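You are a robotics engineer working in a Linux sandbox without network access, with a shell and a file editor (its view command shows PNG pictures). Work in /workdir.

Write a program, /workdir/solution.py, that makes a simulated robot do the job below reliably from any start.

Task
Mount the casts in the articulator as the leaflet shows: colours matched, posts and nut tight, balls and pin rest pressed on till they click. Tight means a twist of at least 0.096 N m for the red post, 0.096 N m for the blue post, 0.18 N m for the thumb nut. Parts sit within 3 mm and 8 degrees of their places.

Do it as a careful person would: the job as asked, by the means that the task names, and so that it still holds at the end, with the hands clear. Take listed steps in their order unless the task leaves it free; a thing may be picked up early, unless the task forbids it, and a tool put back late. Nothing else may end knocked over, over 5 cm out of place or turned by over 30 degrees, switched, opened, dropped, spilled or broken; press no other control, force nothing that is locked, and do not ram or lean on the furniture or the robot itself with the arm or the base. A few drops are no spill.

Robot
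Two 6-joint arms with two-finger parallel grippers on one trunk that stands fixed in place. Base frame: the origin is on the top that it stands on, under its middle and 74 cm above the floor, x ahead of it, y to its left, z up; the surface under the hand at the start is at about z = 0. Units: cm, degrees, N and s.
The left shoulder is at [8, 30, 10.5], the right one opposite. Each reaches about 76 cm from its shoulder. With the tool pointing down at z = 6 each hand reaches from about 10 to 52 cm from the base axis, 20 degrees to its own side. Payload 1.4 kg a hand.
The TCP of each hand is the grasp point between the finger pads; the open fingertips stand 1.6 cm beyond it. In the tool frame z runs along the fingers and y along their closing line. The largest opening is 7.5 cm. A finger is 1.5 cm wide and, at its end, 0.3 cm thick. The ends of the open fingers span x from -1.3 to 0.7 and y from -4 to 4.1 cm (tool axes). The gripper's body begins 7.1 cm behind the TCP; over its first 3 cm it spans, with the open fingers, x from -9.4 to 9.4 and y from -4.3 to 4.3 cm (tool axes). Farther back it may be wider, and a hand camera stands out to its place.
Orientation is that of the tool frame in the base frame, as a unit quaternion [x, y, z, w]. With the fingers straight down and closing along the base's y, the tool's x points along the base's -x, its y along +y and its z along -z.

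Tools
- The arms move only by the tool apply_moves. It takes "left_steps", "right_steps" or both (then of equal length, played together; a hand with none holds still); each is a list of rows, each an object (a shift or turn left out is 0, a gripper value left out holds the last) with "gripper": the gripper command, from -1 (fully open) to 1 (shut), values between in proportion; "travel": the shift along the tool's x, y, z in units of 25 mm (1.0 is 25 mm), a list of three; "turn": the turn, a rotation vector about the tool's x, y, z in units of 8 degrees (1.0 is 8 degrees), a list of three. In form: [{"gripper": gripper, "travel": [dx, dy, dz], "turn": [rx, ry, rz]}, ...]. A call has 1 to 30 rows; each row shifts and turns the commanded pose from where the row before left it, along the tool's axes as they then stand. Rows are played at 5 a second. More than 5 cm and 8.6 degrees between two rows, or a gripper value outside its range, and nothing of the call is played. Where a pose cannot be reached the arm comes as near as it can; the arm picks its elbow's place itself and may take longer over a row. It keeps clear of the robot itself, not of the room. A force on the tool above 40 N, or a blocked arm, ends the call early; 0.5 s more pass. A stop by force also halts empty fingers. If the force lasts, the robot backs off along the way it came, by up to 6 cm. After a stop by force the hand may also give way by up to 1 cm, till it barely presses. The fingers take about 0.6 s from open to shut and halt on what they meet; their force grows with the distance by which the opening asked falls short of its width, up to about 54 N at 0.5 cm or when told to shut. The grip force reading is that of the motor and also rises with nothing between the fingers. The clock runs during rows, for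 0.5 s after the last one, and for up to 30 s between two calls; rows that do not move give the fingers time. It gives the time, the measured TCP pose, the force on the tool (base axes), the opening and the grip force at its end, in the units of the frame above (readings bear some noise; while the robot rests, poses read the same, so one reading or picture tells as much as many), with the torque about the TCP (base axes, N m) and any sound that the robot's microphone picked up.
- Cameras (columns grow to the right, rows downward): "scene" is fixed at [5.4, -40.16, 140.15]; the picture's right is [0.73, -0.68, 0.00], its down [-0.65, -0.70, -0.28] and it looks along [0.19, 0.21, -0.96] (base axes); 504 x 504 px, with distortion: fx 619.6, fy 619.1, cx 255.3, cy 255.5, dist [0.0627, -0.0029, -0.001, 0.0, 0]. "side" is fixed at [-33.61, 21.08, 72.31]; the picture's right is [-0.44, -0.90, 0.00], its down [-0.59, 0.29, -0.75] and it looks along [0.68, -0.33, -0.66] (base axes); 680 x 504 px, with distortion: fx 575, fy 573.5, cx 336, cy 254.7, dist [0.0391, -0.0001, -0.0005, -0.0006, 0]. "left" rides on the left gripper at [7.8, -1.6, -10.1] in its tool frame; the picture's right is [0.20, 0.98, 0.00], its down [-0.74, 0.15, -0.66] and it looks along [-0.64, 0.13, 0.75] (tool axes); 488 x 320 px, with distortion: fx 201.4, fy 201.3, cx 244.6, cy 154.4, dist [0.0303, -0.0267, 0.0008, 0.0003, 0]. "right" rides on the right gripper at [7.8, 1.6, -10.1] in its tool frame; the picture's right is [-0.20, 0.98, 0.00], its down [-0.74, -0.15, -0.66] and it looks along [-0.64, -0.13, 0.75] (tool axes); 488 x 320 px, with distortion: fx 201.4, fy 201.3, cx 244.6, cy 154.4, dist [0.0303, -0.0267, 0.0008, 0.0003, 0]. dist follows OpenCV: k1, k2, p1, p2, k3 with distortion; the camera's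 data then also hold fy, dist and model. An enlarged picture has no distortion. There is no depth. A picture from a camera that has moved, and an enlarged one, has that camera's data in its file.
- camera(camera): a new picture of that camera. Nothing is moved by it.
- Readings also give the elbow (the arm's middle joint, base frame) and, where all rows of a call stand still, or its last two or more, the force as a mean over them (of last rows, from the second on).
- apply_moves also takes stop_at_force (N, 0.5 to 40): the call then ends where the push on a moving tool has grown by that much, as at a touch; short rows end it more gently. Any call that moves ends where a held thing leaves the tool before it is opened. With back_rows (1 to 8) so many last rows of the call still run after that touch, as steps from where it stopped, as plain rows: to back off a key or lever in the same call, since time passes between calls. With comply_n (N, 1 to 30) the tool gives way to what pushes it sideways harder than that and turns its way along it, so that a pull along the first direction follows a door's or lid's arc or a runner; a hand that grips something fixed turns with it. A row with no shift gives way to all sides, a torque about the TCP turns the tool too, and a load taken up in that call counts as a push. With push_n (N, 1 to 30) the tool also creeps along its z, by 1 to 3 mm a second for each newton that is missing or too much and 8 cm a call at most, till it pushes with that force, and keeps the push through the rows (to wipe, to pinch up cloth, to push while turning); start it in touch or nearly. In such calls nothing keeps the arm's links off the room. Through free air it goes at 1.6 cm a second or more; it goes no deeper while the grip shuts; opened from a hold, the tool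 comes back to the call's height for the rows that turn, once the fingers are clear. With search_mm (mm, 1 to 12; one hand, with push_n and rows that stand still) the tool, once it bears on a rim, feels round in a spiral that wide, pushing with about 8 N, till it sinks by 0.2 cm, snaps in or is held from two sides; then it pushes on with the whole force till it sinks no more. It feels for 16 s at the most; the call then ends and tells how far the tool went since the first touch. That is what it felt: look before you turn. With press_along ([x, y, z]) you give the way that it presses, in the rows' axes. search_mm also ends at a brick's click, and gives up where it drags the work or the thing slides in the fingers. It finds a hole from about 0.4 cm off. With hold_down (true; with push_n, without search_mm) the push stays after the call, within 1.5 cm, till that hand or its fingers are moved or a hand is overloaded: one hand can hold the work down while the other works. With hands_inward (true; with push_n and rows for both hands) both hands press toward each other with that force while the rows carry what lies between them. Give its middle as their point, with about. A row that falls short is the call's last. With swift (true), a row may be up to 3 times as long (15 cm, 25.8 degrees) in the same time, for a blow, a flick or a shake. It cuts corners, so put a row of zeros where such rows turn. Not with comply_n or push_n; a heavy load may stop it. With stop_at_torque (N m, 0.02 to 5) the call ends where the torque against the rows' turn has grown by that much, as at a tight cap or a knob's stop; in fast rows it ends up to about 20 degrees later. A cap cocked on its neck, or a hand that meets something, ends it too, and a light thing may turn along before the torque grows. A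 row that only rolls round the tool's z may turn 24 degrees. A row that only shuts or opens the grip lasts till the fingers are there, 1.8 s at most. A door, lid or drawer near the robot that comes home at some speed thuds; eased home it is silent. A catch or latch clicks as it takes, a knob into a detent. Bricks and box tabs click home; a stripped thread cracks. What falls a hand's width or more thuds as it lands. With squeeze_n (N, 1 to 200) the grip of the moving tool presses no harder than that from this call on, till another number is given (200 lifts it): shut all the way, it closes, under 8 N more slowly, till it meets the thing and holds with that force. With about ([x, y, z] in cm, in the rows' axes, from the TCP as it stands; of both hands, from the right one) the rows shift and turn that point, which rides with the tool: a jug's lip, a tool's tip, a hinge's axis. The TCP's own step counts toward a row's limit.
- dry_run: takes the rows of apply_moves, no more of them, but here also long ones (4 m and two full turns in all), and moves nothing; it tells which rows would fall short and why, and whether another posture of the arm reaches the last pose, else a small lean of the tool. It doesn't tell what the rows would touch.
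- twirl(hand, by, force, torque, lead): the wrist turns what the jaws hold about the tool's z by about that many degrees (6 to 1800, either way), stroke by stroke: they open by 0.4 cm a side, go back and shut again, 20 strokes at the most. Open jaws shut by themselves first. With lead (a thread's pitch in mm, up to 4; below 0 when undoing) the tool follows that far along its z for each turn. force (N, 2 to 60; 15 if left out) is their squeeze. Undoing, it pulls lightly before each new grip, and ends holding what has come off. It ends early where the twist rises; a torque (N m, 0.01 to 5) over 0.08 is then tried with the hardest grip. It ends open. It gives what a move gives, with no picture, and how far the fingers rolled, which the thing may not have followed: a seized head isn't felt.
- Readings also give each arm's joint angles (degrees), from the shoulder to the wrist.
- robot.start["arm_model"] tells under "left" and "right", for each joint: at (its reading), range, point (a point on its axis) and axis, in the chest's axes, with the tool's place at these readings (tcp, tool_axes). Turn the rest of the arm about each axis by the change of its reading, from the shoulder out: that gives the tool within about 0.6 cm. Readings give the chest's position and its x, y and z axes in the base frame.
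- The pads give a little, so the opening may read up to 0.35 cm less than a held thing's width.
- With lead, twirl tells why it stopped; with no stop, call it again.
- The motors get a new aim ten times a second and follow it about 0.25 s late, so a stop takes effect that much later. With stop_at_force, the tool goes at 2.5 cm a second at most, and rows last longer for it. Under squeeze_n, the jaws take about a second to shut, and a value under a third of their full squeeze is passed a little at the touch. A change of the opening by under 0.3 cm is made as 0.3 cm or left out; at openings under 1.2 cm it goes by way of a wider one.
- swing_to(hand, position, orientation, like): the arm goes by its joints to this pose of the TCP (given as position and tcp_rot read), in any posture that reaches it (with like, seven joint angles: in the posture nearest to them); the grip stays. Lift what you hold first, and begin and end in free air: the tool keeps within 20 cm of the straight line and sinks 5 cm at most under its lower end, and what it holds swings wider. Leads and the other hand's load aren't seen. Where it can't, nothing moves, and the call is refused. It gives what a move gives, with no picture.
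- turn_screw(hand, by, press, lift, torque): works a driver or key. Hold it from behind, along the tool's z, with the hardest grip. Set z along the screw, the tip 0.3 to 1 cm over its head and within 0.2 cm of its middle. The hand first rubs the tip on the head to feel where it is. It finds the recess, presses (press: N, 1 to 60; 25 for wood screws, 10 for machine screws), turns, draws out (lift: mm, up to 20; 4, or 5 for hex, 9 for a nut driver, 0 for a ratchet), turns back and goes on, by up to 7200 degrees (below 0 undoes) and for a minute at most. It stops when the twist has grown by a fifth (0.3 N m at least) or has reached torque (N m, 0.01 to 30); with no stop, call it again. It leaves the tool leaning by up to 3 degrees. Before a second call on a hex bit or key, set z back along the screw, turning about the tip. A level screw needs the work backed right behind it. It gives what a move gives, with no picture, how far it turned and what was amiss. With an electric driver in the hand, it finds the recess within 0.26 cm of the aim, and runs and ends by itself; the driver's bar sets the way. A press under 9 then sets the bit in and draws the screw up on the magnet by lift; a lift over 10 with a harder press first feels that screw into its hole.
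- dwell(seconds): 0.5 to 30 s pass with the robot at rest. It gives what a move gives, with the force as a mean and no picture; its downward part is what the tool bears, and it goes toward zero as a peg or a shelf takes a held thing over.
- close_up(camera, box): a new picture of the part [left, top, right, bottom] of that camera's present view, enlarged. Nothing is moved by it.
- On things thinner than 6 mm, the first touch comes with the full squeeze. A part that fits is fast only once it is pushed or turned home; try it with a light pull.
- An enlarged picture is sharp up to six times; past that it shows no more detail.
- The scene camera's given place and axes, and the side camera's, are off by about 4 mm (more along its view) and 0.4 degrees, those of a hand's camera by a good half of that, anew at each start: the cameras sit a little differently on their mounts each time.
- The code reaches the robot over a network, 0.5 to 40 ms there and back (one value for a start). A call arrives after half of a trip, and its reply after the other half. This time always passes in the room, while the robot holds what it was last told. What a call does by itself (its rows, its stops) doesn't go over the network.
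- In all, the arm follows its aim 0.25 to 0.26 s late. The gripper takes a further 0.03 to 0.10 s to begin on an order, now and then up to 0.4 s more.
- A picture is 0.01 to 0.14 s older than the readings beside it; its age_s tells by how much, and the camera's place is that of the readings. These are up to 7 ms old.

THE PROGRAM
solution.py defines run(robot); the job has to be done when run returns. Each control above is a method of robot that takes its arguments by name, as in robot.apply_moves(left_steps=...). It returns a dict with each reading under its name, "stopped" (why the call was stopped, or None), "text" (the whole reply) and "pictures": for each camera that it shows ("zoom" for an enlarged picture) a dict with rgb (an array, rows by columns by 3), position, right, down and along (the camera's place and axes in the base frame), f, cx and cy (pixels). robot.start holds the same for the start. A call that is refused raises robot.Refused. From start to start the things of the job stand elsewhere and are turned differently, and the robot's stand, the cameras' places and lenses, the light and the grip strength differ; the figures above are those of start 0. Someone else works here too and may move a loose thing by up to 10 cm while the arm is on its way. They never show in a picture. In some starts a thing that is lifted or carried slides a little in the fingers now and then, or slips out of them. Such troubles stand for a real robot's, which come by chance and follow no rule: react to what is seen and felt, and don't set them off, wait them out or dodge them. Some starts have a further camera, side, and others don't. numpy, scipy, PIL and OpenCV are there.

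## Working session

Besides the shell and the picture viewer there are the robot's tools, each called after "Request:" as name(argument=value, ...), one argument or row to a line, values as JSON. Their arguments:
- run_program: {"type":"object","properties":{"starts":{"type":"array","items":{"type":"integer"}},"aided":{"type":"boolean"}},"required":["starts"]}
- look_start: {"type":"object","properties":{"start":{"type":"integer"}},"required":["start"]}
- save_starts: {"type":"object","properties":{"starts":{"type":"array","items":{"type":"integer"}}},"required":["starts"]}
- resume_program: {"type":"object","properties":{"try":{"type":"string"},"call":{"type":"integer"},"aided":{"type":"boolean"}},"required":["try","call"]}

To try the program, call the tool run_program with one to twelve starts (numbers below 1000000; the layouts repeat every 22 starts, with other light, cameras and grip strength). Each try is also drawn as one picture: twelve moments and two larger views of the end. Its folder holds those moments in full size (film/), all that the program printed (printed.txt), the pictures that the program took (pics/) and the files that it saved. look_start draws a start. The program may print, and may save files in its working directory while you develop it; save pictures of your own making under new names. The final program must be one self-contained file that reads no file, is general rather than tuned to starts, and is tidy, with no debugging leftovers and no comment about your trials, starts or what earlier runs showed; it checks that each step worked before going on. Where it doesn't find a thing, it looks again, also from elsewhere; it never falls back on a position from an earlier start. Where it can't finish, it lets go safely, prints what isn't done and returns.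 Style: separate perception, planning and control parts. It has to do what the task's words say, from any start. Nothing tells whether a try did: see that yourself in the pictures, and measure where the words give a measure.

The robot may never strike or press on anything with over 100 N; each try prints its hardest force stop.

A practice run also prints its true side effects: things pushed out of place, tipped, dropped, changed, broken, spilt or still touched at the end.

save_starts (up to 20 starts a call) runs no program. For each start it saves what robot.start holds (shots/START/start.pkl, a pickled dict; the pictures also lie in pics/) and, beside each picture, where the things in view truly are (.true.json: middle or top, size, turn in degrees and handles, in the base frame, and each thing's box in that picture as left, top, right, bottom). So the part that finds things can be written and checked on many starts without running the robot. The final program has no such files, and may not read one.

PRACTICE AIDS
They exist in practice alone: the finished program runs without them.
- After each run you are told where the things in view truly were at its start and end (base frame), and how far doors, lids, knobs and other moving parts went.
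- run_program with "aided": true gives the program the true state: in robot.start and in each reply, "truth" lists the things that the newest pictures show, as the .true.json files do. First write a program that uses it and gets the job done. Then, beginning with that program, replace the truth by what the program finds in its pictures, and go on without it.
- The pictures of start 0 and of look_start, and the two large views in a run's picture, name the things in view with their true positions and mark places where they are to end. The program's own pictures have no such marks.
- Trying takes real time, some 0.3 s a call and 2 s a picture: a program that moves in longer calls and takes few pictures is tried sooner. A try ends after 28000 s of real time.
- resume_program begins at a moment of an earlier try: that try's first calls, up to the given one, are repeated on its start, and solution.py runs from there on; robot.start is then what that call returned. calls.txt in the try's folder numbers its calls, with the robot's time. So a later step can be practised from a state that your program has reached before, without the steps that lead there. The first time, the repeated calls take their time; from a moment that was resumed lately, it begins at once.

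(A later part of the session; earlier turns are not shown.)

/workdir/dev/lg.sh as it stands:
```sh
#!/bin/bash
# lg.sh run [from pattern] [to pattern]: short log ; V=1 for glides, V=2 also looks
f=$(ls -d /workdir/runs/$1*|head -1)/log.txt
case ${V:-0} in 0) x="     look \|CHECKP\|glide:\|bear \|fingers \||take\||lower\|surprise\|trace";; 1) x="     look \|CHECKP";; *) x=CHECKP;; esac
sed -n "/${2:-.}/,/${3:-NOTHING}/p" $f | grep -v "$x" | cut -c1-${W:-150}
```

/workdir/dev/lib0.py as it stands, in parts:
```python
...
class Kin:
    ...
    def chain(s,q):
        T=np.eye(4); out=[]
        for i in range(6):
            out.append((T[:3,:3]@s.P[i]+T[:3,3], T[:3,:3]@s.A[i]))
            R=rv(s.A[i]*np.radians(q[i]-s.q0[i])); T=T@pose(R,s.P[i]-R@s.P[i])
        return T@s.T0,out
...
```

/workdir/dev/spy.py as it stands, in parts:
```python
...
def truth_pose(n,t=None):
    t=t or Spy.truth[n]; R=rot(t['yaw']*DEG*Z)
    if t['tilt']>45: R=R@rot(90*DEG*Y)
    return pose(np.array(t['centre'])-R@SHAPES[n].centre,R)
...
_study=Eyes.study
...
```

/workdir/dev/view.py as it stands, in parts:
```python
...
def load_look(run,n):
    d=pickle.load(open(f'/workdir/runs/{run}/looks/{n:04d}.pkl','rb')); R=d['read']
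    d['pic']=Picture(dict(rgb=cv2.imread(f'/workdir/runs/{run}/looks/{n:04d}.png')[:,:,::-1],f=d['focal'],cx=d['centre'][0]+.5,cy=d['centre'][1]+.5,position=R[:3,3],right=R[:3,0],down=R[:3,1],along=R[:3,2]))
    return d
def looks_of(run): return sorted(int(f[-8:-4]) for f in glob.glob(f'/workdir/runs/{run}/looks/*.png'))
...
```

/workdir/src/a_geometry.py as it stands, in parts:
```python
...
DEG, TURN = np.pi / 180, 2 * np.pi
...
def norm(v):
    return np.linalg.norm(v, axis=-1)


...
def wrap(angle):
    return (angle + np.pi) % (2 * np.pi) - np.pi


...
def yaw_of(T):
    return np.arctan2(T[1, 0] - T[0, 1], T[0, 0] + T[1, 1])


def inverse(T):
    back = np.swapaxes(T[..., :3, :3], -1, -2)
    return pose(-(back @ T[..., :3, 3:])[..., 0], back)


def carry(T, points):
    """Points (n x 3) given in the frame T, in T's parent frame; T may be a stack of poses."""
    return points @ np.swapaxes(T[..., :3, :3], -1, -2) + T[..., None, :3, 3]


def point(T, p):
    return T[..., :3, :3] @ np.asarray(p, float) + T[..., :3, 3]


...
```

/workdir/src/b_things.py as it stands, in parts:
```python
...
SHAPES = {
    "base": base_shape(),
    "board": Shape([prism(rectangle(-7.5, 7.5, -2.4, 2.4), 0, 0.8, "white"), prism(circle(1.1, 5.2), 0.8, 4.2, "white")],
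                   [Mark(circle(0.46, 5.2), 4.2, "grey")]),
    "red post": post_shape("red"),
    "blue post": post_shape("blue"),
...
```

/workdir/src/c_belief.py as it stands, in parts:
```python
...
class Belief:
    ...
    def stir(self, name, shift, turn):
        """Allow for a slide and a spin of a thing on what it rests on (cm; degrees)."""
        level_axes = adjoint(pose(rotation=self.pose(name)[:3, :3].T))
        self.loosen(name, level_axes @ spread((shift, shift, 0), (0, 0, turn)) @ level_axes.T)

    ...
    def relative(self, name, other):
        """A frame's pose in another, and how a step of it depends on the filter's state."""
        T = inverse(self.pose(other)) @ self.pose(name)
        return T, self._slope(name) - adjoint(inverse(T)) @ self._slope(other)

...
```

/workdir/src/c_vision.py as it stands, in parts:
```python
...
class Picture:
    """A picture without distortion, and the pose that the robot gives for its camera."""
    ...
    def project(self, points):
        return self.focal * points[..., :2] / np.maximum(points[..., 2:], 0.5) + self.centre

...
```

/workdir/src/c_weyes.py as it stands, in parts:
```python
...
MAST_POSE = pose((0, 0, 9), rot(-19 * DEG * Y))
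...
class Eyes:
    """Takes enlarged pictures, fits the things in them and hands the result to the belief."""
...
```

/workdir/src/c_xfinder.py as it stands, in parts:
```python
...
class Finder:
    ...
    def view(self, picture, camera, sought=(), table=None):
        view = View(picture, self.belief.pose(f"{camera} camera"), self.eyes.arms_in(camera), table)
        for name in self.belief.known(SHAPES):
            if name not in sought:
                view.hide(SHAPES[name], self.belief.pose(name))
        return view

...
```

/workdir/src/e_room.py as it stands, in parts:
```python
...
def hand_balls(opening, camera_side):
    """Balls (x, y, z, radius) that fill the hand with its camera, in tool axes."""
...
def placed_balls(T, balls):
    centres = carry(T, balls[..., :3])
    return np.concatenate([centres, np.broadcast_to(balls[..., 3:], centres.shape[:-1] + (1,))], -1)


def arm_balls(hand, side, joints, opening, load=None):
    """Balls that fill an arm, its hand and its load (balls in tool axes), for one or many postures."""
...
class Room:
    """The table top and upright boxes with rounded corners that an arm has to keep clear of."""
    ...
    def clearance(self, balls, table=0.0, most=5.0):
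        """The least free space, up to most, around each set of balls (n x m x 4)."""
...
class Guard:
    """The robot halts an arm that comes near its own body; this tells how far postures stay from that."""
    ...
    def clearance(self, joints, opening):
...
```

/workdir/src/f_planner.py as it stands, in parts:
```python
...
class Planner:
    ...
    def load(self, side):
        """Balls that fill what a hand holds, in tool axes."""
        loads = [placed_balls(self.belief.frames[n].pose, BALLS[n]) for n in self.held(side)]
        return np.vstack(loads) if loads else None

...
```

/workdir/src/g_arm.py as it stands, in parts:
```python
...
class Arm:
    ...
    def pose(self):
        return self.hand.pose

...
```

View /workdir/pics/m1.png

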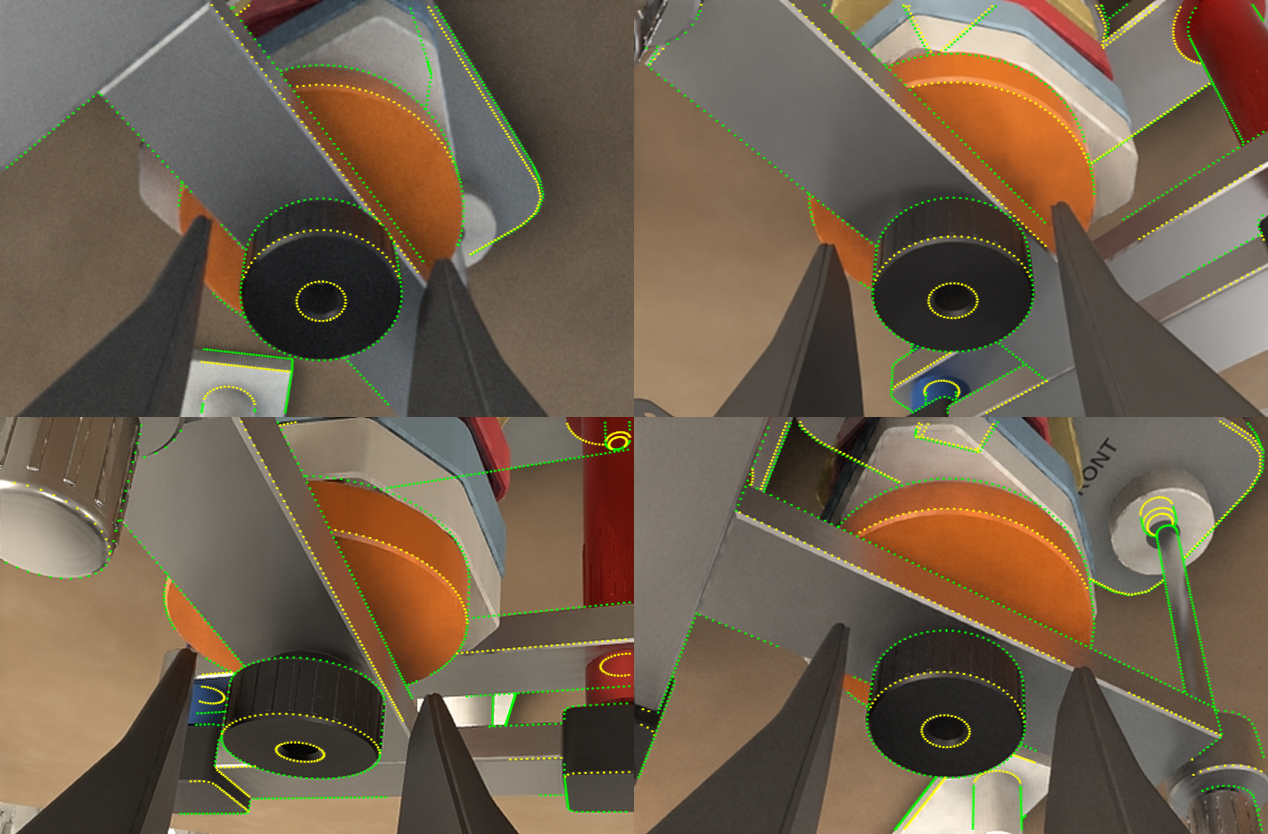

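```bash
cd /workdir; cat > dev/t21.py <<'EOF'
import sys; sys.argv=['x']; __name__='v'
exec(open('/workdir/dev/view.py').read())
for run,lo in (('035_start5',812),('035_start16',678),('035_start3',938),('035_start2',934),('035_start9',780)):
    out_=[]; prev=None
    for n in [k for k in looks_of(run) if k>=lo][::2]:
        d=load_look(run,n)
        if d['names'][0]!='thumb nut': continue
        b,op,vp=pickle.loads(d['state'])
        E=Eyes.__new__(Eyes); E.belief,E.openings,E.viewpoints,E.random=b,op,vp,np.random.default_rng(0)
        for name in ('lower cast','wax bite','upper cast','orange plate','upper arm'): b.stir(name,0.1,1 if name=='upper arm' else 5)
        fits=_study(E,d['pic'],d['camera'],['upper cast','upper arm','thumb nut'])
        t=d['truth']; B=truth_pose('base',t['base']); B[2,3]=0
        T=b.relative('upper cast','base')[0]; A=b.relative('upper arm','base')[0]
        tc=point(inverse(B),t['upper arm']['centre'])-SHAPES['upper arm'].centre
        print(run,n,'m %.2f l %.0f'%(fits['upper cast'].match,fits['upper cast'].length),'yaw %.1f true %.0f'%(yaw_of(T)/DEG,wrap((t['upper cast']['yaw']-t['base']['yaw'])*DEG)/DEG),'arm',A[:2,3],'%.1f'%(yaw_of(A)/DEG),'true',tc[:2],'%.0f'%(wrap((t['upper arm']['yaw']-t['base']['yaw'])*DEG)/DEG))
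EOF
python3 dev/t21.py
```

```text
035_start5 813 m 0.66 l 21 yaw -7.4 true -8 arm [ 0.11 -0.03] -0.6 true [ 0.04 -0.05] 0
035_start5 823 m 0.72 l 23 yaw -6.7 true -8 arm [ 0.1  -0.04] 0.3 true [ 0.04 -0.05] 0
035_start5 835 m 0.72 l 24 yaw -7.8 true -8 arm [ 0.07 -0.04] 0.2 true [ 0.04 -0.05] 0
035_start5 846 m 0.70 l 25 yaw -8.9 true -8 arm [ 0.03 -0.02] -0.6 true [-0.06 -0.03] 0
035_start5 860 m 0.72 l 20 yaw -9.1 true -9 arm [ 0.04 -0.06] 0.2 true [-0.06 -0.03] 0
035_start5 873 m 0.68 l 23 yaw -9.1 true -8 arm [0.02 0.01] -0.9 true [-0.16 -0.01] -1
035_start5 883 m 0.72 l 27 yaw -8.4 true -8 arm [0.09 0.01] -0.4 true [-0.06 -0.03] -1
035_start16 679 m 0.80 l 28 yaw -2.3 true -2 arm [0.07 0.07] 0.1 true [0.06 0.05] 0
035_start16 690 m 0.83 l 30 yaw -6.2 true -6 arm [0.06 0.03] -0.2 true [-0.04  0.07] -1
035_start16 703 m 0.83 l 30 yaw -7.7 true -8 arm [0.07 0.01] -0.0 true [-0.04  0.07] -1
035_start16 714 m 0.82 l 30 yaw -8.3 true -9 arm [ 0.07 -0.01] 0.2 true [-0.13  0.09] -1
035_start16 726 m 0.81 l 31 yaw -8.6 true -9 arm [ 0.06 -0.  ] 0.3 true [-0.15 -0.01] -1
035_start16 739 m 0.82 l 31 yaw -4.6 true -5 arm [0.05 0.02] 0.0 true [-0.15 -0.01] 0
035_start16 750 m 0.80 l 31 yaw -4.0 true -5 arm [0.04 0.  ] 0.1 true [-0.15 -0.01] -1
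035_start3 939 m 0.79 l 18 yaw -3.2 true -3 arm [0.02 0.07] -0.4 true [0.02 0.07] 0
035_start3 950 m 0.77 l 18 yaw -6.0 true -5 arm [-0.02  0.02] -0.1 true [-0.05 -0.05] 0
035_start3 962 m 0.80 l 21 yaw -6.4 true -7 arm [-0.03  0.1 ] 0.3 true [-0.05 -0.05] -1
035_start3 972 m 0.84 l 22 yaw -7.1 true -7 arm [-0.07  0.07] -0.0 true [-0.15 -0.08] 0
035_start3 985 m 0.81 l 22 yaw -8.2 true -8 arm [-0.06  0.1 ] 0.0 true [-0.15 -0.08] 0
035_start3 996 m 0.73 l 22 yaw -8.8 true -9 arm [-0.04  0.04] -0.1 true [-0.15 -0.08] 0
035_start3 1010 m 0.81 l 23 yaw -8.6 true -9 arm [-0.04  0.09] -0.0 true [-0.15 -0.08] 0
035_start3 1024 m 0.85 l 23 yaw -5.6 true -6 arm [-0.08  0.08] 0.1 true [-0.07  0.05] 0
035_start3 1035 m 0.80 l 26 yaw -6.8 true -7 arm [-0.01  0.09] -0.4 true [-0.07  0.05] -1
035_start2 935 m 0.63 l 24 yaw -6.3 true -6 arm [-0.06 -0.02] -0.5 true [-0.15  0.03] 0
035_start2 947 m 0.59 l 26 yaw -8.7 true -9 arm [-0.07  0.02] -0.3 true [-0.15  0.03] -1
035_start2 961 m 0.59 l 26 yaw -8.8 true -9 arm [-0.1  0. ] 0.2 true [-0.15  0.03] 0
035_start2 974 m 0.58 l 27 yaw -9.2 true -10 arm [-0.09 -0.05] -0.0 true [-0.15  0.03] 0
035_start2 986 m 0.58 l 29 yaw -9.0 true -10 arm [-0.07  0.  ] -0.2 true [-0.15  0.03] 0
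035_start2 1001 m 0.59 l 30 yaw 0.1 true 0 arm [-0.08 -0.03] 0.1 true [-0.08 -0.04] 0
035_start2 1013 m 0.74 l 30 yaw 0.3 true 0 arm [-0.07 -0.03] -0.3 true [-0.15  0.03] -1
035_start9 780 m 0.96 l 2 yaw 0.3 true 1 arm [0.06 0.06] 0.2 true [0.09 0.02] 1
035_start9 791 m 0.77 l 14 yaw -6.2 true -6 arm [0.08 0.08] 0.1 true [-0.   -0.02] 0
035_start9 803 m 0.72 l 16 yaw -8.2 true -8 arm [0.04 0.09] -0.1 true [-0.09 -0.07] 0
035_start9 815 m 0.73 l 23 yaw -9.6 true -9 arm [0.04 0.12] -0.3 true [-0.09 -0.07] 0
035_start9 827 m 0.61 l 26 yaw -9.1 true -9 arm [0.05 0.08] 0.0 true [-0.14  0.02] 0
035_start9 841 m 0.82 l 15 yaw -2.6 true -3 arm [0.03 0.09] 0.7 true [-0.14  0.02] 0
035_start9 853 m 0.78 l 16 yaw -4.7 true -5 arm [0.05 0.09] -0.8 true [-0.23 -0.02] -1
```

```bash
cd /workdir; V=2 W=330 dev/lg.sh 035_start0 "DONE beam" | head -32; sed -n '264,270p' runs/035_start0/calls.txt | cut -c1-400
```

```text
[261 448s] DONE beam cpu 95 18:46
[261 448s]    = beam: true xy [0.06 0.06] z [8.3, 9.3] yaw 0 tilt 0 | belief [ 0.07 -0.02  0.  ] yaw -0.3 tilt 0.4
[261 448s] do blue ball
[262 448s]    plan leg(right grip(tilt -135 skew 10) [31.09  2.09  0.89] c1.8 relay) -59.99999999999999
[263 454s] ||take right blue ball grip(tilt -135 skew 10)
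[265 460s]     look r blue ball m0.70 l15 d0.19
[267 461s]     look r blue ball m0.84 l12 d0.07
[268 462s]     > apply_moves {'right hand out of reach, approached as far as the arm can': "row 1 (row 1: the arm would meet the robot's body; short by 0.5 cm and 0.0 degrees)"}
[268 462s] |||||TROUBLE in glide : the right arm fell short by 0.5 cm and 0.0 degrees @ ['glide', 'command', 'call']
[268 462s] |recover blue ball the right arm fell short by 0.5 cm and 0.0 degrees
[269 463s]    astray 37.44 -8.41 90.0
[270 464s]    fingers 4.86 0.0 {}
[272 465s]    plan leg(right grip(tilt -135 skew 10) [30.71  3.    0.89] c2.1 relay) -59.99999999999999
[272 465s] ||take right blue ball grip(tilt -135 skew 10)
[275 472s]     look r blue ball m0.75 l14 d0.06
[276 473s]     > apply_moves {'right hand out of reach, approached as far as the arm can': "row 2 (row 2: the arm would meet the robot's body; short by 0.9 cm and 0.0 degrees)"}
[276 473s] |||||TROUBLE in glide : the right arm fell short by 0.9 cm and 0.0 degrees @ ['glide', 'command', 'call']
[276 473s] |recover blue ball the right arm fell short by 0.9 cm and 0.0 degrees
[277 474s]    astray 37.44 -8.41 90.0
[278 475s]    fingers 4.86 0.0 {}
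[280 476s]    plan leg(right grip(tilt -135 skew 10) [30.71  3.    0.89] c2.1 relay) -59.99999999999999
[280 476s] ||take right blue ball grip(tilt -135 skew 10)
[283 483s]     look r blue ball m0.72 l15 d0.10
[284 484s]     > apply_moves {'right hand out of reach, approached as far as the arm can': "row 3 (row 3: the arm would meet the robot's body; short by 0.5 cm and 0.0 degrees)"}
[284 484s] |||||TROUBLE in glide : the right arm fell short by 0.5 cm and 0.0 degrees @ ['glide', 'command', 'call']
[284 484s] |recover blue ball the right arm fell short by 0.5 cm and 0.0 degrees
[285 485s]    astray 37.44 -8.41 90.0
[286 486s]    fingers 4.86 0.0 {}
[288 487s]    plan leg(right grip(tilt -135 skew 10) [30.71  3.    0.89] c2.1 relay) -59.99999999999999
[288 487s] ||take right blue ball grip(tilt -135 skew 10)
[291 494s]     look r blue ball m0.72 l15 d0.09
[293 495s]     look r blue ball m0.81 l13 d0.08
264 460.1 s apply_moves
265 460.1 s close_up
266 461.1 s apply_moves
267 461.2 s close_up
268 462.1 s apply_moves
269 463.1 s dwell
270 464.0 s apply_moves
```

```bash
cd /workdir; V=2 W=220 dev/lg.sh 035_start1 "DONE upper arm" | head -32; echo; V=0 W=200 dev/lg.sh 035_start4 "DONE blue ball" "DONE red ball" | head -40; V=2 W=260 dev/lg.sh 035_start4 "DONE lower cast" "DONE wax" | head -24
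```

```text
[698 913s] DONE upper arm cpu 228 19:02
[698 913s]    = upper arm: true xy [ 0.02 -0.05] z [10.8, 12.5] yaw 0 tilt 0 | belief [ 0.01 -0.03  0.02] yaw -0.2 tilt 0.5
[698 913s] do incisal pin
[699 913s]    plan leg(left grip(tilt -40) [39.35 -0.03  2.69] c4.2 last) -14.999999999999998
[699 913s] ||take left incisal pin grip(tilt -40)
[701 918s]     look l incisal pin m0.73 l17 d0.17
[703 920s]     look l incisal pin m0.65 l32 d0.13 | base m0.85 l62 d0.15
[705 922s]     look l incisal pin m0.63 l34 d0.07 | base m0.88 l65 d0.14
[710 926s]     look l incisal pin m0.62 l35 d0.04 | base m0.88 l71 d0.11
[710 926s]   truth incisal pin [15.8, 11.7, 7.0] yaw -108.0 tilt 2 [1.2, 12.8] belief [16.28 11.92  7.01] yaw -107.9 tilt 1.5
[711 927s]    fingers 1.3 26.7 {'squeeze_n': 30}
[713 929s]     look l incisal pin m0.54 l35 d0.06 | base m0.74 l86 d0.06
[713 929s]    in hand [-0.03  0.   -0.16  0.16 -0.08 -0.22]
[713 929s] ||lower left incisal pin .
[715 933s]     look l upper arm m0.00 l0 d0.03 | incisal pin m0.81 l28 d0.03
[715 933s] |||TROUBLE in lower : the base is not where it was @ ['lower']
[715 933s] |recover incisal pin the base is not where it was
[716 935s]    astray 0.59 12.19 0.5
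[717 936s] ||find [base]
[719 936s]    search scene 1 lost []
[720 936s] ||lower left incisal pin .
[722 944s]     look l upper arm m0.00 l0 d0.05 | incisal pin m0.81 l28 d0.03
[722 944s] |||TROUBLE in lower : the base is not where it was @ ['lower']
[722 944s] |recover incisal pin the base is not where it was
[723 946s]    astray 0.52 12.09 0.4
[724 947s] ||find [base]
[726 947s]    search scene 1 lost []
[727 947s] ||lower left incisal pin .
[729 955s]     look l upper arm m0.00 l0 d0.00 | incisal pin m0.79 l28 d0.04
[729 955s] |||TROUBLE in lower : the base is not where it was @ ['lower']
[729 955s] |recover incisal pin the base is not where it was
[730 957s]    astray 0.37 12.31 0.4

[312 475s] DONE blue ball cpu 82 18:47
[312 475s]    = blue ball: true xy [-0.04  0.05] z [9.3, 11.9] yaw 7 tilt 0 | belief [0.02 0.01 0.01] yaw -175.8 tilt 0.2
[312 475s] do red ball
[313 475s]    plan leg(right grip(tilt 45) [31.82 18.59  9.3 ] c5.3 last) -14.999999999999998
[314 478s] ||calibrate right
[320 495s]    cal [ 0.86  0.79 -0.65] [-0.53 -0.68 -0.49 -0.17 -0.42  3.68 -0.71 -6.51] mount [ 7.76  1.77 -9.69]
[329 504s]   truth red ball [27.7, -1.9, 0.9] yaw -95.0 tilt 90 [0.0, 1.8] belief [27.39 -1.59  0.89] yaw -94.7 tilt 90.0
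[332 507s]    in hand [ 0.08  0.05  0.01 -0.05 -0.03  0.36]
[332 507s] |||TROUBLE in lower : the right arm does not reach there @ ['lower', 'go']
[332 507s] |recover red ball the right arm does not reach there
[333 508s]    astray 19.23 -6.83 90.3
[335 509s] |||TROUBLE in lower : the right arm does not reach there @ ['lower', 'go']
[335 509s] |recover red ball the right arm does not reach there
[336 511s]    astray 19.22 -5.72 90.3
[337 512s] |||set_down right red ball .
[343 520s]   truth red ball [23.2, 3.0, 0.9] yaw -129.0 tilt 91 [0.0, 1.8] belief [23.05  3.26  0.84] yaw 179.7 tilt 90.4
[346 522s]   truth red ball [23.3, 3.0, 0.9] yaw -180.0 tilt 90 [0.0, 1.8] belief [23.04  3.26  0.89] yaw -179.8 tilt 90.0
[347 522s]    plan leg(left grip(tilt 50) [31.79 18.53  9.3 ] c5.8 last) -14.999999999999998
[360 540s]   truth red ball [23.3, 3.0, 0.9] yaw -180.0 tilt 90 [0.0, 1.8] belief [22.95  3.24  0.89] yaw -179.7 tilt 90.0
[363 543s]    in hand [-0.14 -0.02  0.03 -0.4  -0.18 -1.03]
[371 550s]    = red ball: true xy [ 0.04 -0.02] z [10.5, 13.1] yaw -101 tilt 1 | belief [0.01 0.01 1.25] yaw 78.9 tilt 0.6
[375 556s]    sank to 0.77 [-0. -0.  0.] 10.1 1
[383 563s]    = red ball: true xy [-0.05 -0.12] z [10.4, 13.0] yaw -101 tilt 1 | belief [-0.02 -0.14  1.23] yaw 79.0 tilt 0.2
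[387 566s]    sank to 0.19 [0.03 0.06 0.  ] 9.4 1
[387 566s]    = red ball: true xy [ 0.04 -0.02] z [9.4, 12.0] yaw -101 tilt 1 | belief [0.03 0.   0.19] yaw 79.0 tilt 0.3
[390 569s]    astray 0.00 0.08 0.3
[390 569s] ||press red ball
[405 583s]     > apply_moves {'heard': 'snap'}
[406 584s]    = red ball: true xy [-0.06 -0.02] z [9.3, 11.9] yaw -101 tilt 0 | belief [ 0.   -0.01  0.01] yaw 79.0 tilt 0.3
[406 584s] DONE red ball cpu 104 18:50
[505 688s] DONE lower cast cpu 133 18:54
[505 688s]    = lower cast: true xy [0.05 0.06] z [2.5, 6.2] yaw 2 tilt 0 | belief [0.02 0.07 0.01] yaw 1.1 tilt 1.0
[505 688s] do wax bite
[506 688s]    plan leg(right grip(tilt 20) [29.  0.  0.] c3.4 relay) -14.999999999999998
[507 696s] ||take right wax bite grip(tilt 20)
[509 703s]      surprise wax bite as right sees it 22
[509 703s]      surprise wax bite as right sees it 21
[509 703s]     look r wax bite m0.82 l39 d0.57
[511 705s]     look r wax bite m0.88 l36 d0.23
[513 706s]     look r wax bite m0.82 l36 d0.14
[519 711s]      surprise wax bite as right sees it 40
[519 711s]      surprise wax bite as right sees it 28
[519 711s]     look r wax bite m0.85 l35 d0.49
[522 714s]     > apply_moves {'stopped': "stopped in row 2 (right hand): the force on the tool passed its limit at 42 N (the readings are from after the stop) (hand on the robot's body); the commanded pose is now the measured one", 'stops so far': '1, the hard
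[522 714s] |||||TROUBLE in glide : the right arm was stopped in row 2 (right hand): the force on the tool passed its limit at 42 N (the readings are from after the stop) (hand on the robot's body); the commanded pose is now the measured one @ ['glide', 'comman
[522 714s] |recover wax bite the right arm was stopped in row 2 (right hand): the force on the tool passed its limit at 42 N (the readings are from after the stop) (hand on the robot's body); the commanded pose is now the measured one
[523 715s]     > dwell {'stops so far': '1, the hardest at 42 N'}
[523 715s]    astray 41.26 -5.76 63.5
[524 716s]     > apply_moves {'stops so far': '1, the hardest at 42 N'}
[524 716s]    fingers 7.5 0.0 {}
[525 718s]     > apply_moves {'stops so far': '1, the hardest at 42 N'}
[526 718s]    plan leg(left grip(tilt -10) [26.  3.  0.] c3.7 relay) -14.999999999999998
[527 721s]     > swing_to {'stops so far': '1, the hardest at 42 N'}
[528 727s]     > apply_moves {'stops so far': '1, the hardest at 42 N'}
```

```bash
cd /workdir; python3 dev/view.py 035_start4 509-519 2 raw; cat > /tmp/v.py <<'EOF'
import sys; sys.argv=['x']; __name__='v'
exec(open('/workdir/dev/view.py').read())
for n in (509,511,513,519):
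    d=load_look('035_start4',n); b,op,vp=pickle.loads(d['state']); h=b.hands['right']
    print(n,'tcp',h.pose[:3,3],'z',h.pose[:3,2],'x',h.pose[:3,0],'cam',b.pose('right camera')[:3,3],'q',h.joints/DEG, 'vals',h.values[:3])
    balls=arm_balls(h,'right',h.joints,op['right'])
    L=carry(inverse(MAST_POSE),balls[:,:3]); dist=norm(L[:,:2])-balls[:,3]; dist[L[:,2]<0]=99
    k=dist.argmin(); print('  mast axis dist',dist[k],balls[k],carry(inverse(h.pose),balls[k:k+1,:3]))
    dist=norm(balls[:,:2])-balls[:,3]; dist[balls[:,2]>14]=99; k=dist.argmin(); print('  pedestal',dist[k],balls[k],carry(inverse(h.pose),balls[k:k+1,:3]))
    print('  guard',Guard(h.chain,'right').clearance(h.joints[None],op['right']))
EOF
python3 /tmp/v.py
```

```text
509 tcp [  4.89 -12.23   4.61] z [ 0.17  0.3  -0.94] x [0.95 0.21 0.24] cam [ 11.05 -15.02  15.05] q [129.1  -30.27 148.23  49.38 109.86 -60.86] vals [ 1.29  0.29 -0.35]
  mast axis dist 8.781492872494239 [ 2.24 -9.68  9.97  1.2 ] [[-0.69 -4.42 -4.72]]
  pedestal 8.607889865998175 [ 2.58 -9.36  8.75  1.1 ] [[-0.59 -4.33 -3.42]]
  guard [1.87]
511 tcp [ 2.83 -9.77  5.34] z [ 0.17  0.29 -0.94] x [0.47 0.81 0.34] cam [ 6.2  -7.21 16.97] q [ 128.69  -31.73  147.41   51.51  109.29 -106.36] vals [ 1.18  0.42 -0.65]
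  mast axis dist 8.42852140292031 [-2.05 -9.46  9.53  1.2 ] [[-0.63 -4.37 -4.68]]
  pedestal 7.196935222916951 [ 0.41 -7.34  4.1   0.15] [[ 0.41 -3.31  1.47]]
  guard [2.28]
513 tcp [ 2.84 -9.72  3.54] z [ 0.18  0.29 -0.94] x [0.47 0.81 0.34] cam [ 6.15 -7.18 15.2 ] q [ 129.15  -29.6   150.52   46.45  109.38 -105.83] vals [ 1.22  0.46 -0.7 ]
  mast axis dist 8.603001725994643 [ 6.43 -6.82 16.84  2.4 ] [[  8.58   1.71 -11.02]]
  pedestal 7.126252303778376 [ 0.35 -7.27  2.31  0.15] [[ 0.39 -3.4   1.43]]
  guard [1.77]
519 tcp [ 3.   -9.94  3.03] z [ 0.19  0.27 -0.94] x [0.47 0.82 0.33] cam [ 6.12 -7.15 14.67] q [ 129.01  -28.35  150.94   46.33  109.2  -106.26] vals [ 1.24  0.43 -0.63]
  mast axis dist 8.395791110017777 [ 6.38 -6.76 16.3   2.4 ] [[  8.58   1.72 -11.02]]
  pedestal 7.4308460139939845 [ 0.54 -7.56  1.7   0.15] [[ 0.38 -3.36  1.44]]
  guard [1.4]
```

View /workdir/pics/m1.png

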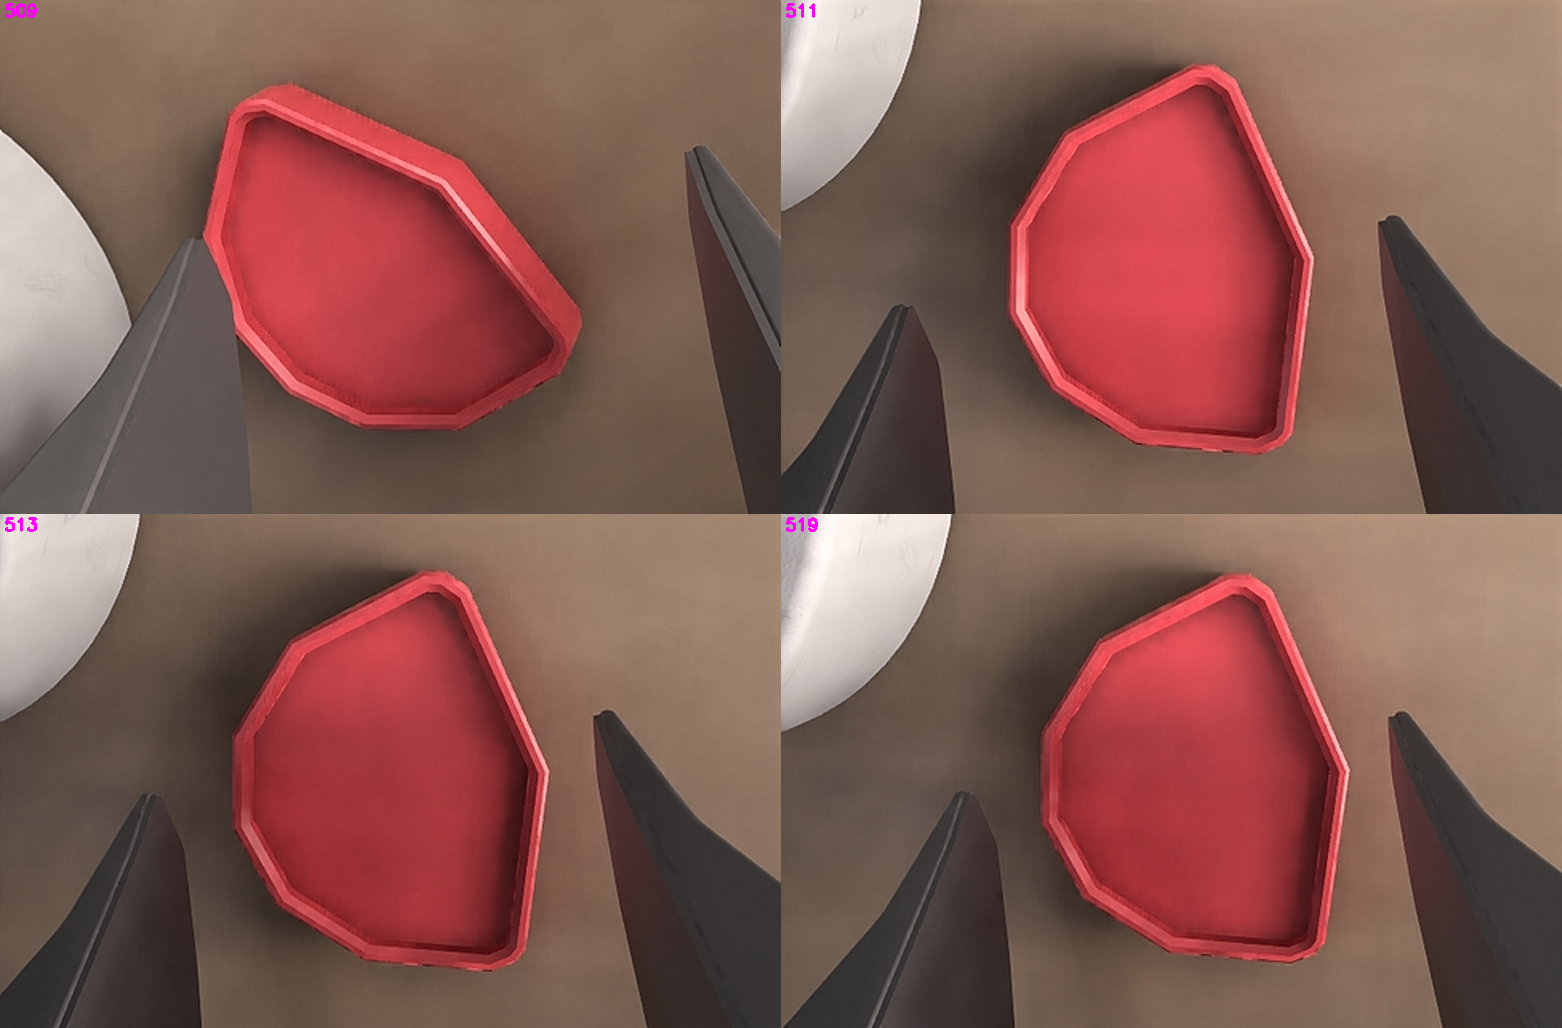

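```bash
cd /workdir; ls runs/035_start4/pics | grep -E "^0?52[0-9]" | head; cat > /tmp/v.py <<'EOF'
import sys,json; sys.argv=['x']; __name__='v'
exec(open('/workdir/dev/view.py').read())
d=load_look('035_start4',513); b,op,vp=pickle.loads(d['state']); h=b.hands['right']
balls=arm_balls(h,'right',h.joints,op['right'])
n=len(hand_balls(op['right'],1)); arm,hand=balls[:-n],balls[-n:]
print(arm); D=norm(arm[:,None,:3]-hand[:,:3])-arm[:,None,3]-hand[:,3]; print(D.min(1))
print(hand[-22:]); print(h.chain.points,h.chain.foot)
EOF
python3 /tmp/v.py; grep -n "^52[0-9] " runs/035_start4/calls.txt; ls runs/035_start4/pics | wc -l;  ls runs/035_start4/pics | sed -n '380,400p' | tr '\n' ' '
```

```text
520_zoom.json
520_zoom.png
522_zoom.json
522_zoom.png
524_zoom.json
524_zoom.png
526_zoom.json
526_zoom.png
529_zoom.json
529_zoom.png
[[  7.92 -30.78  16.75   4.6 ]
 [  9.23 -32.49  20.84   4.6 ]
 [ 10.53 -34.2   24.93   4.6 ]
 [ 11.83 -35.91  29.02   4.6 ]
 [ 13.14 -37.62  33.1    4.6 ]
 [  9.84 -33.57  36.08   4.3 ]
 [  7.91 -31.13  34.24   4.3 ]
 [  5.98 -28.68  32.4    4.3 ]
 [  4.05 -26.24  30.55   4.3 ]
 [  2.13 -23.8   28.71   4.3 ]
 [  0.2  -21.36  26.87   4.3 ]
 [ -1.73 -18.92  25.02   4.3 ]
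 [ -3.2  -17.    21.6    4.3 ]
 [ -4.67 -15.08  18.17   4.3 ]
 [ -2.22 -18.14  17.68   3.8 ]]
[ 8.23 10.77 13.99 17.65 21.58 19.63 16.14 12.68  9.28  6.    2.94  0.35 -2.9  -3.64 -6.55]
[[  0.42 -19.68   7.13   1.5 ]
 [ -3.63 -14.7    7.92   1.5 ]
 [ -1.9  -15.71   7.93   1.5 ]
 [ -0.17 -16.72   7.94   1.5 ]
 [  1.55 -17.73   7.95   1.5 ]
 [ -2.49 -12.75   8.74   1.5 ]
 [ -0.76 -13.76   8.75   1.5 ]
 [  0.96 -14.77   8.76   1.5 ]
 [  2.69 -15.78   8.77   1.5 ]
 [ -1.31 -10.72   9.59   1.5 ]
 [  0.42 -11.73   9.6    1.5 ]
 [  2.14 -12.74   9.61   1.5 ]
 [  3.87 -13.75   9.63   1.5 ]
 [ -1.13 -16.34  11.39   3.4 ]
 [ -1.66 -17.21  14.21   3.4 ]
 [ -2.19 -18.09  17.03   3.4 ]
 [ -2.7  -19.04   9.94   2.2 ]
 [  0.99 -13.28  14.55   0.9 ]
 [  2.21 -11.82  15.23   0.9 ]
 [  3.42 -10.35  15.92   0.9 ]
 [  4.63  -8.88  16.6    0.9 ]
 [  6.43  -6.82  16.84   2.4 ]]
[[  6.   -30.     6.41]
 [  8.   -30.    10.5 ]
 [ 19.32 -30.    34.35]
 [ 44.45 -30.    36.48]
 [ 48.37 -30.01  29.06]
 [ 44.4  -30.02  25.55]] [  6. -30.   0.]
520:520 712.3 s apply_moves
521:521 713.2 s apply_moves
522:522 714.4 s apply_moves
523:523 715.4 s dwell
524:524 716.3 s apply_moves
525:525 717.5 s apply_moves
526:526 717.5 s close_up
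527:527 720.9 s swing_to
528:528 727.4 s apply_moves
529:529 729.1 s apply_moves
500
547_zoom.png 549_zoom.json 549_zoom.png 551_zoom.json 551_zoom.png 554_zoom.json 554_zoom.png 555_zoom.json 555_zoom.png 558_zoom.json 558_zoom.png 560_zoom.json 560_zoom.png 562_zoom.json 562_zoom.png 569_zoom.json 569_zoom.png 576_zoom.json 576_zoom.png 581_zoom.json 581_zoom.png 
```

```bash
cd /workdir; cat > /tmp/v.py <<'EOF'
import sys,json,glob; sys.argv=['x']; __name__='v'
exec(open('/workdir/dev/view.py').read())
for f in sorted(glob.glob('/workdir/runs/035_start4/pics/5[0-4]*.json')):
    j=json.load(open(f)); print(f[-14:],np.round(j['position'],1),round(j['f']))
EOF
python3 /tmp/v.py; ls runs/035_start4/film; grep -n "pass\|blocked" runs/031_start*/log.txt | cut -c1-260 | grep ">" | head
```

```text
/500_zoom.json [19.3 27.8 13.7] 619
/501_zoom.json [ 11.   49.1 105.7] 2732
/503_zoom.json [19.3 27.9 12.9] 616
/506_zoom.json [19.3 27.8 15.1] 880
/508_zoom.json [18.6 29.8 16.8] 1022
/511_zoom.json [18.6 29.6 14.7] 945
/512_zoom.json [18.6 29.6 14.7] 969
/520_zoom.json [ 11.   49.1 105.7] 468
/522_zoom.json [10.5 21.1 13.6] 482
/524_zoom.json [-0.6 20.5 11. ] 496
/526_zoom.json [-0.5 20.5  7. ] 494
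/529_zoom.json [-0.4 20.6  5.5] 517
/534_zoom.json [-0.  21.   6.9] 474
/536_zoom.json [26.3 36.6 10.9] 193
/539_zoom.json [26.2 36.4  9.1] 189
/543_zoom.json [26.1 36.1  9.1] 419
/544_zoom.json [ 11.   49.1 105.7] 2729
/547_zoom.json [26.2 36.1  9.2] 421
/549_zoom.json [26.2 36.1  8.6] 420
00_0s.png
01_39s.png
02_76s.png
03_101s.png
04_145s.png
05_212s.png
06_295s.png
07_417s.png
08_577s.png
09_675s.png
10_789s.png
11_887s.png
runs/031_start2/log.txt:334:[433 606s]     > apply_moves {'stopped': 'stopped in row 2 (right hand): the force on the tool passed its limit at 40 N (the readings are from after the stop); the commanded pose is now the measured one', 'stops so far': '1, the har
runs/031_start2/log.txt:855:[798 939s]     > apply_moves {'stopped': "stopped in row 6 (right hand): the arm was blocked (arm near the robot's body); the commanded pose is now the measured one", 'stops so far': '2, the hardest at 40 N', 'stopped in row 6 (righ
runs/031_start2/log.txt:896:[828 967s]     > apply_moves {'stopped': "stopped in row 4 (right hand): the arm was blocked (arm near the robot's body); the commanded pose is now the measured one", 'stops so far': '3, the hardest at 40 N', 'stopped in row 4 (righ
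runs/031_start2/log.txt:936:[858 994s]     > apply_moves {'stopped': "stopped in row 3 (right hand): the arm was blocked (arm near the robot's body); the commanded pose is now the measured one", 'stops so far': '4, the hardest at 40 N', 'stopped in row 3 (righ
runs/031_start3/log.txt:418:[528 623s]     > apply_moves {'stopped': "stopped in row 3 (left hand): the arm was blocked (arm near the robot's body); the commanded pose is now the measured one", 'stops so far': 1, 'stopped in row 3 (left hand)': "the arm was bl
runs/031_start3/log.txt:521:[597 699s]     > apply_moves {'stopped': 'stopped in row 22 (left hand): the force on the tool passed its limit at 52 N (the readings are from after the stop); the commanded pose is now the measured one', 'stops so far': '2, the har
runs/031_start3/log.txt:528:[600 702s]     > apply_moves {'stopped': "stopped in row 3 (left hand): the arm was blocked (arm near the robot's body); the commanded pose is now the measured one", 'stops so far': '3, the hardest at 52 N', 'stopped in row 3 (left 
runs/031_start3/log.txt:590:[636 751s]     > apply_moves {'stopped': 'stopped in row 4 (left hand): the force on the tool passed its limit at 41 N (the readings are from after the stop); the commanded pose is now the measured one', 'stops so far': '4, the hard
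runs/031_start3/log.txt:598:[640 755s]     > swing_to {'stopped': 'stopped (left hand): the force on the tool passed its limit at 40 N (the readings are from after the stop); the commanded pose is now the measured one', 'stops so far': '5, the hardest at 52 N'
runs/031_start9/log.txt:493:[603 532s]     > swing_to {'stopped': 'stopped (left hand): the force on the tool passed its limit at 62 N (the readings are from after the stop); the commanded pose is now the measured one', 'stops so far': '1, the hardest at 62 N'
```

```bash
cd /workdir; cat > /tmp/v.py <<'EOF'
import sys,json,glob,numpy as np
for f in sorted(glob.glob('/workdir/runs/035_start4/pics/*.json'))[195:225]:
    j=json.load(open(f)); print(f[-14:-5],np.round(j['position'],1),round(j['f']),end=' | ')
EOF
python3 /tmp/v.py
```

```text
/560_zoom [ 6.2 -8.3 18.7] 614 | /562_zoom [ 5.9 -8.2 16.9] 572 | /569_zoom [ 5.9 -8.1 16.4] 548 | /576_zoom [ 11.   49.1 105.7] 468 | /581_zoom [ 5.4 -1.9 14.2] 609 | /583_zoom [ 5.3 -1.9 12. ] 628 | /587_zoom [ 5.8 -2.  10.9] 618 | /590_zoom [ 5.8 -1.8 12.3] 593 | /592_zoom [17.4  8.  12.3] 567 | /599_zoom [17.6  7.8 12.2] 503 | /601_zoom [18.5 10.1 15.4] 736 | /603_zoom [29.4  7.8 17. ] 794 | /605_zoom [29.6  7.7 14.9] 742 | /608_zoom [29.6  7.7 13.8] 704 | /611_zoom [29.8  7.8 15.3] 652 | /614_zoom [26.7 16.2 21.7] 283 | /616_zoom [26.7 15.9 19.8] 289 | /619_zoom [27.  15.8 19.4] 604 | /620_zoom [ 11.   49.1 105.7] 2737 | /622_zoom [27.  15.6 19.4] 611 | /624_zoom [27.1 15.4 18.7] 610 | /627_zoom [27.  15.3 20.6] 732 | /628_zoom [ 11.   49.1 105.7] 468 | /630_zoom [ 5.1 -9.2 18.7] 668 | /632_zoom [ 8.7  1.3 17.1] 562 | /634_zoom [ 8.7  1.5 13.7] 522 | /637_zoom [ 8.8  1.4 12.3] 498 | /640_zoom [ 8.8  1.5 13.4] 466 | /642_zoom [16.2 23.3 21.3] 313 | /644_zoom [16.1 23.4 19.4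] 322 | 
```

```bash
cd /workdir; cat > /tmp/v.py <<'EOF'
import sys,json,glob; sys.argv=['x']; __name__='v'
exec(open('/workdir/dev/view.py').read())
j=json.load(open('/workdir/runs/035_start4/pics/576_zoom.json')); j['rgb']=cv2.imread('/workdir/runs/035_start4/pics/576_zoom.png')[:,:,::-1]
p=Picture(j); px=p.project(carry(inverse(p.read_pose),np.array([[1,-18,8.]])))[0].astype(int); print(px,p.rgb.shape)
im=p.rgb[max(px[1]-110,0):px[1]+110,max(px[0]-110,0):px[0]+110,::-1].astype(np.uint8)
cv2.imwrite('/workdir/pics/m1.png',cv2.resize(im,None,fx=4,fy=4,interpolation=cv2.INTER_CUBIC))
EOF
python3 /tmp/v.py
```

```text
[461 198] (504, 504, 3)
```

View /workdir/pics/m1.png

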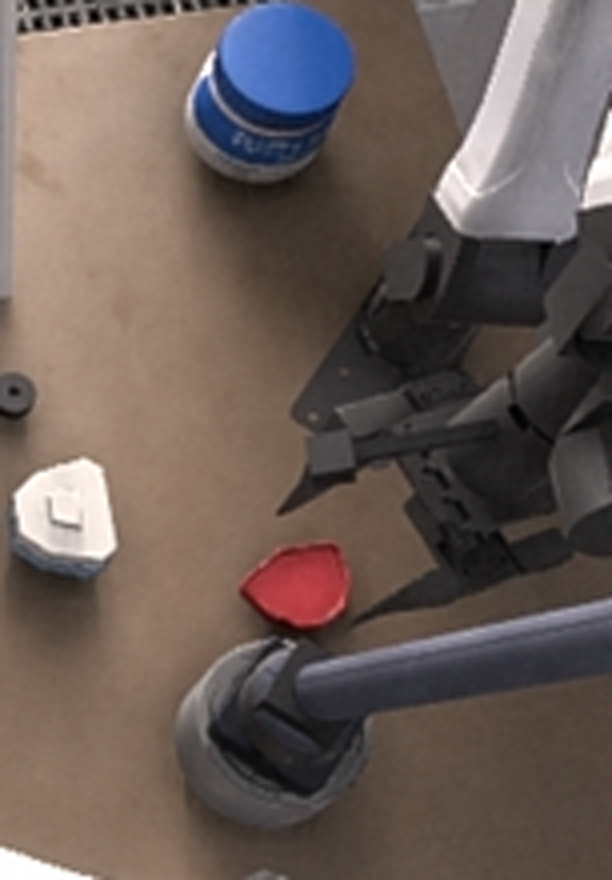

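```bash
cd /workdir; cat > /tmp/v.py <<'EOF'
import sys,json; sys.argv=['x']; __name__='v'
exec(open('/workdir/dev/view.py').read())
for n in (511,513):
    d=load_look('035_start4',n); b,op,vp=pickle.loads(d['state']); h=b.hands['right']
    balls=arm_balls(h,'right',h.joints,op['right']); print(op, h.values[:5],h.values[5:11]/DEG)
    for F in (np.eye(4),h.footing):
        B=placed_balls(inverse(F),balls)
        for top in (2,4,5,6.5):
            R=Room([(pose(h.chain.foot),(3.6,10,top),0.3)])
            c=R.clearance(B[:,None],np.inf); k=c.argmin(); print(n,top,'%.2f'%c[k],B[k],carry(inverse(h.pose),balls[k:k+1,:3]))
EOF
python3 /tmp/v.py; ls dev
```

```text
{'left': 7.5, 'right': 6.41} [ 1.18  0.42 -0.65 -0.01 -0.03] [-0.48  0.12 -0.5   3.62 -1.38 -6.22]
511 2 3.78 [  1.98 -20.04   6.96   1.2 ] [[-8.19  4.43 -4.7 ]]
511 4 1.79 [  1.98 -20.04   6.96   1.2 ] [[-8.19  4.43 -4.7 ]]
511 5 0.81 [  1.98 -20.04   6.96   1.2 ] [[-8.19  4.43 -4.7 ]]
511 6.5 -0.55 [  1.98 -20.04   6.96   1.2 ] [[-8.19  4.43 -4.7 ]]
511 2 4.63 [  2.22 -18.27   7.44   1.1 ] [[-5.9   4.33 -3.4 ]]
511 4 2.78 [  2.22 -18.27   7.44   1.1 ] [[-5.9   4.33 -3.4 ]]
511 5 1.93 [  2.22 -18.27   7.44   1.1 ] [[-5.9   4.33 -3.4 ]]
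511 6.5 0.76 [  1.   -20.58   7.88   1.2 ] [[-8.19  4.43 -4.7 ]]
{'left': 7.5, 'right': 6.41} [ 1.22  0.46 -0.7  -0.01 -0.03] [-0.46  0.24 -0.54  3.79 -1.31 -6.24]
513 2 2.04 [  1.89 -19.97   5.19   1.2 ] [[-8.21  4.38 -4.7 ]]
513 4 0.12 [  1.89 -19.97   5.19   1.2 ] [[-8.21  4.38 -4.7 ]]
513 5 -0.59 [  1.89 -19.97   5.19   1.2 ] [[-8.21  4.38 -4.7 ]]
513 6.5 -0.62 [  1.89 -19.97   5.19   1.2 ] [[-8.21  4.38 -4.7 ]]
513 2 3.07 [  2.05 -18.2    5.72   1.1 ] [[-5.91  4.28 -3.4 ]]
513 4 1.46 [  2.05 -18.2    5.72   1.1 ] [[-5.91  4.28 -3.4 ]]
513 5 0.75 [  0.83 -20.51   6.16   1.2 ] [[-8.21  4.38 -4.7 ]]
513 6.5 0.16 [  1.74 -18.98   6.8    1.2 ] [[-6.32  4.38 -4.7 ]]
__pycache__
a1.py
armdata.pkl
armdata.py
armfit.py
cal1.pkl
cal2.pkl
dims.json
dims.py
env.py
fake.py
feas.py
fitdims.py
lg.sh
lib0.py
lib1.py
lint.py
mkobs.py
mkobs2.py
obs.pkl
plot.py
rect.py
self1.py
self2.py
self3.py
self4.py
self5.py
self6.py
self_fit.pkl
self_prep.pkl
selfdata.py
sm.sh
spy.py
sub.py
t1.py
t10.py
t11.py
t12.py
t13.py
t14.py
t15.py
t16.py
t17.py
t18.py
t19.py
t2.py
t20.py
t21.py
t3.py
t4.py
t5.py
t6.py
t7.py
t8.py
t9.py
tr.py
view.py
ws.py
x0.py
x1.py
x2.py
x3.py
x4.py
```

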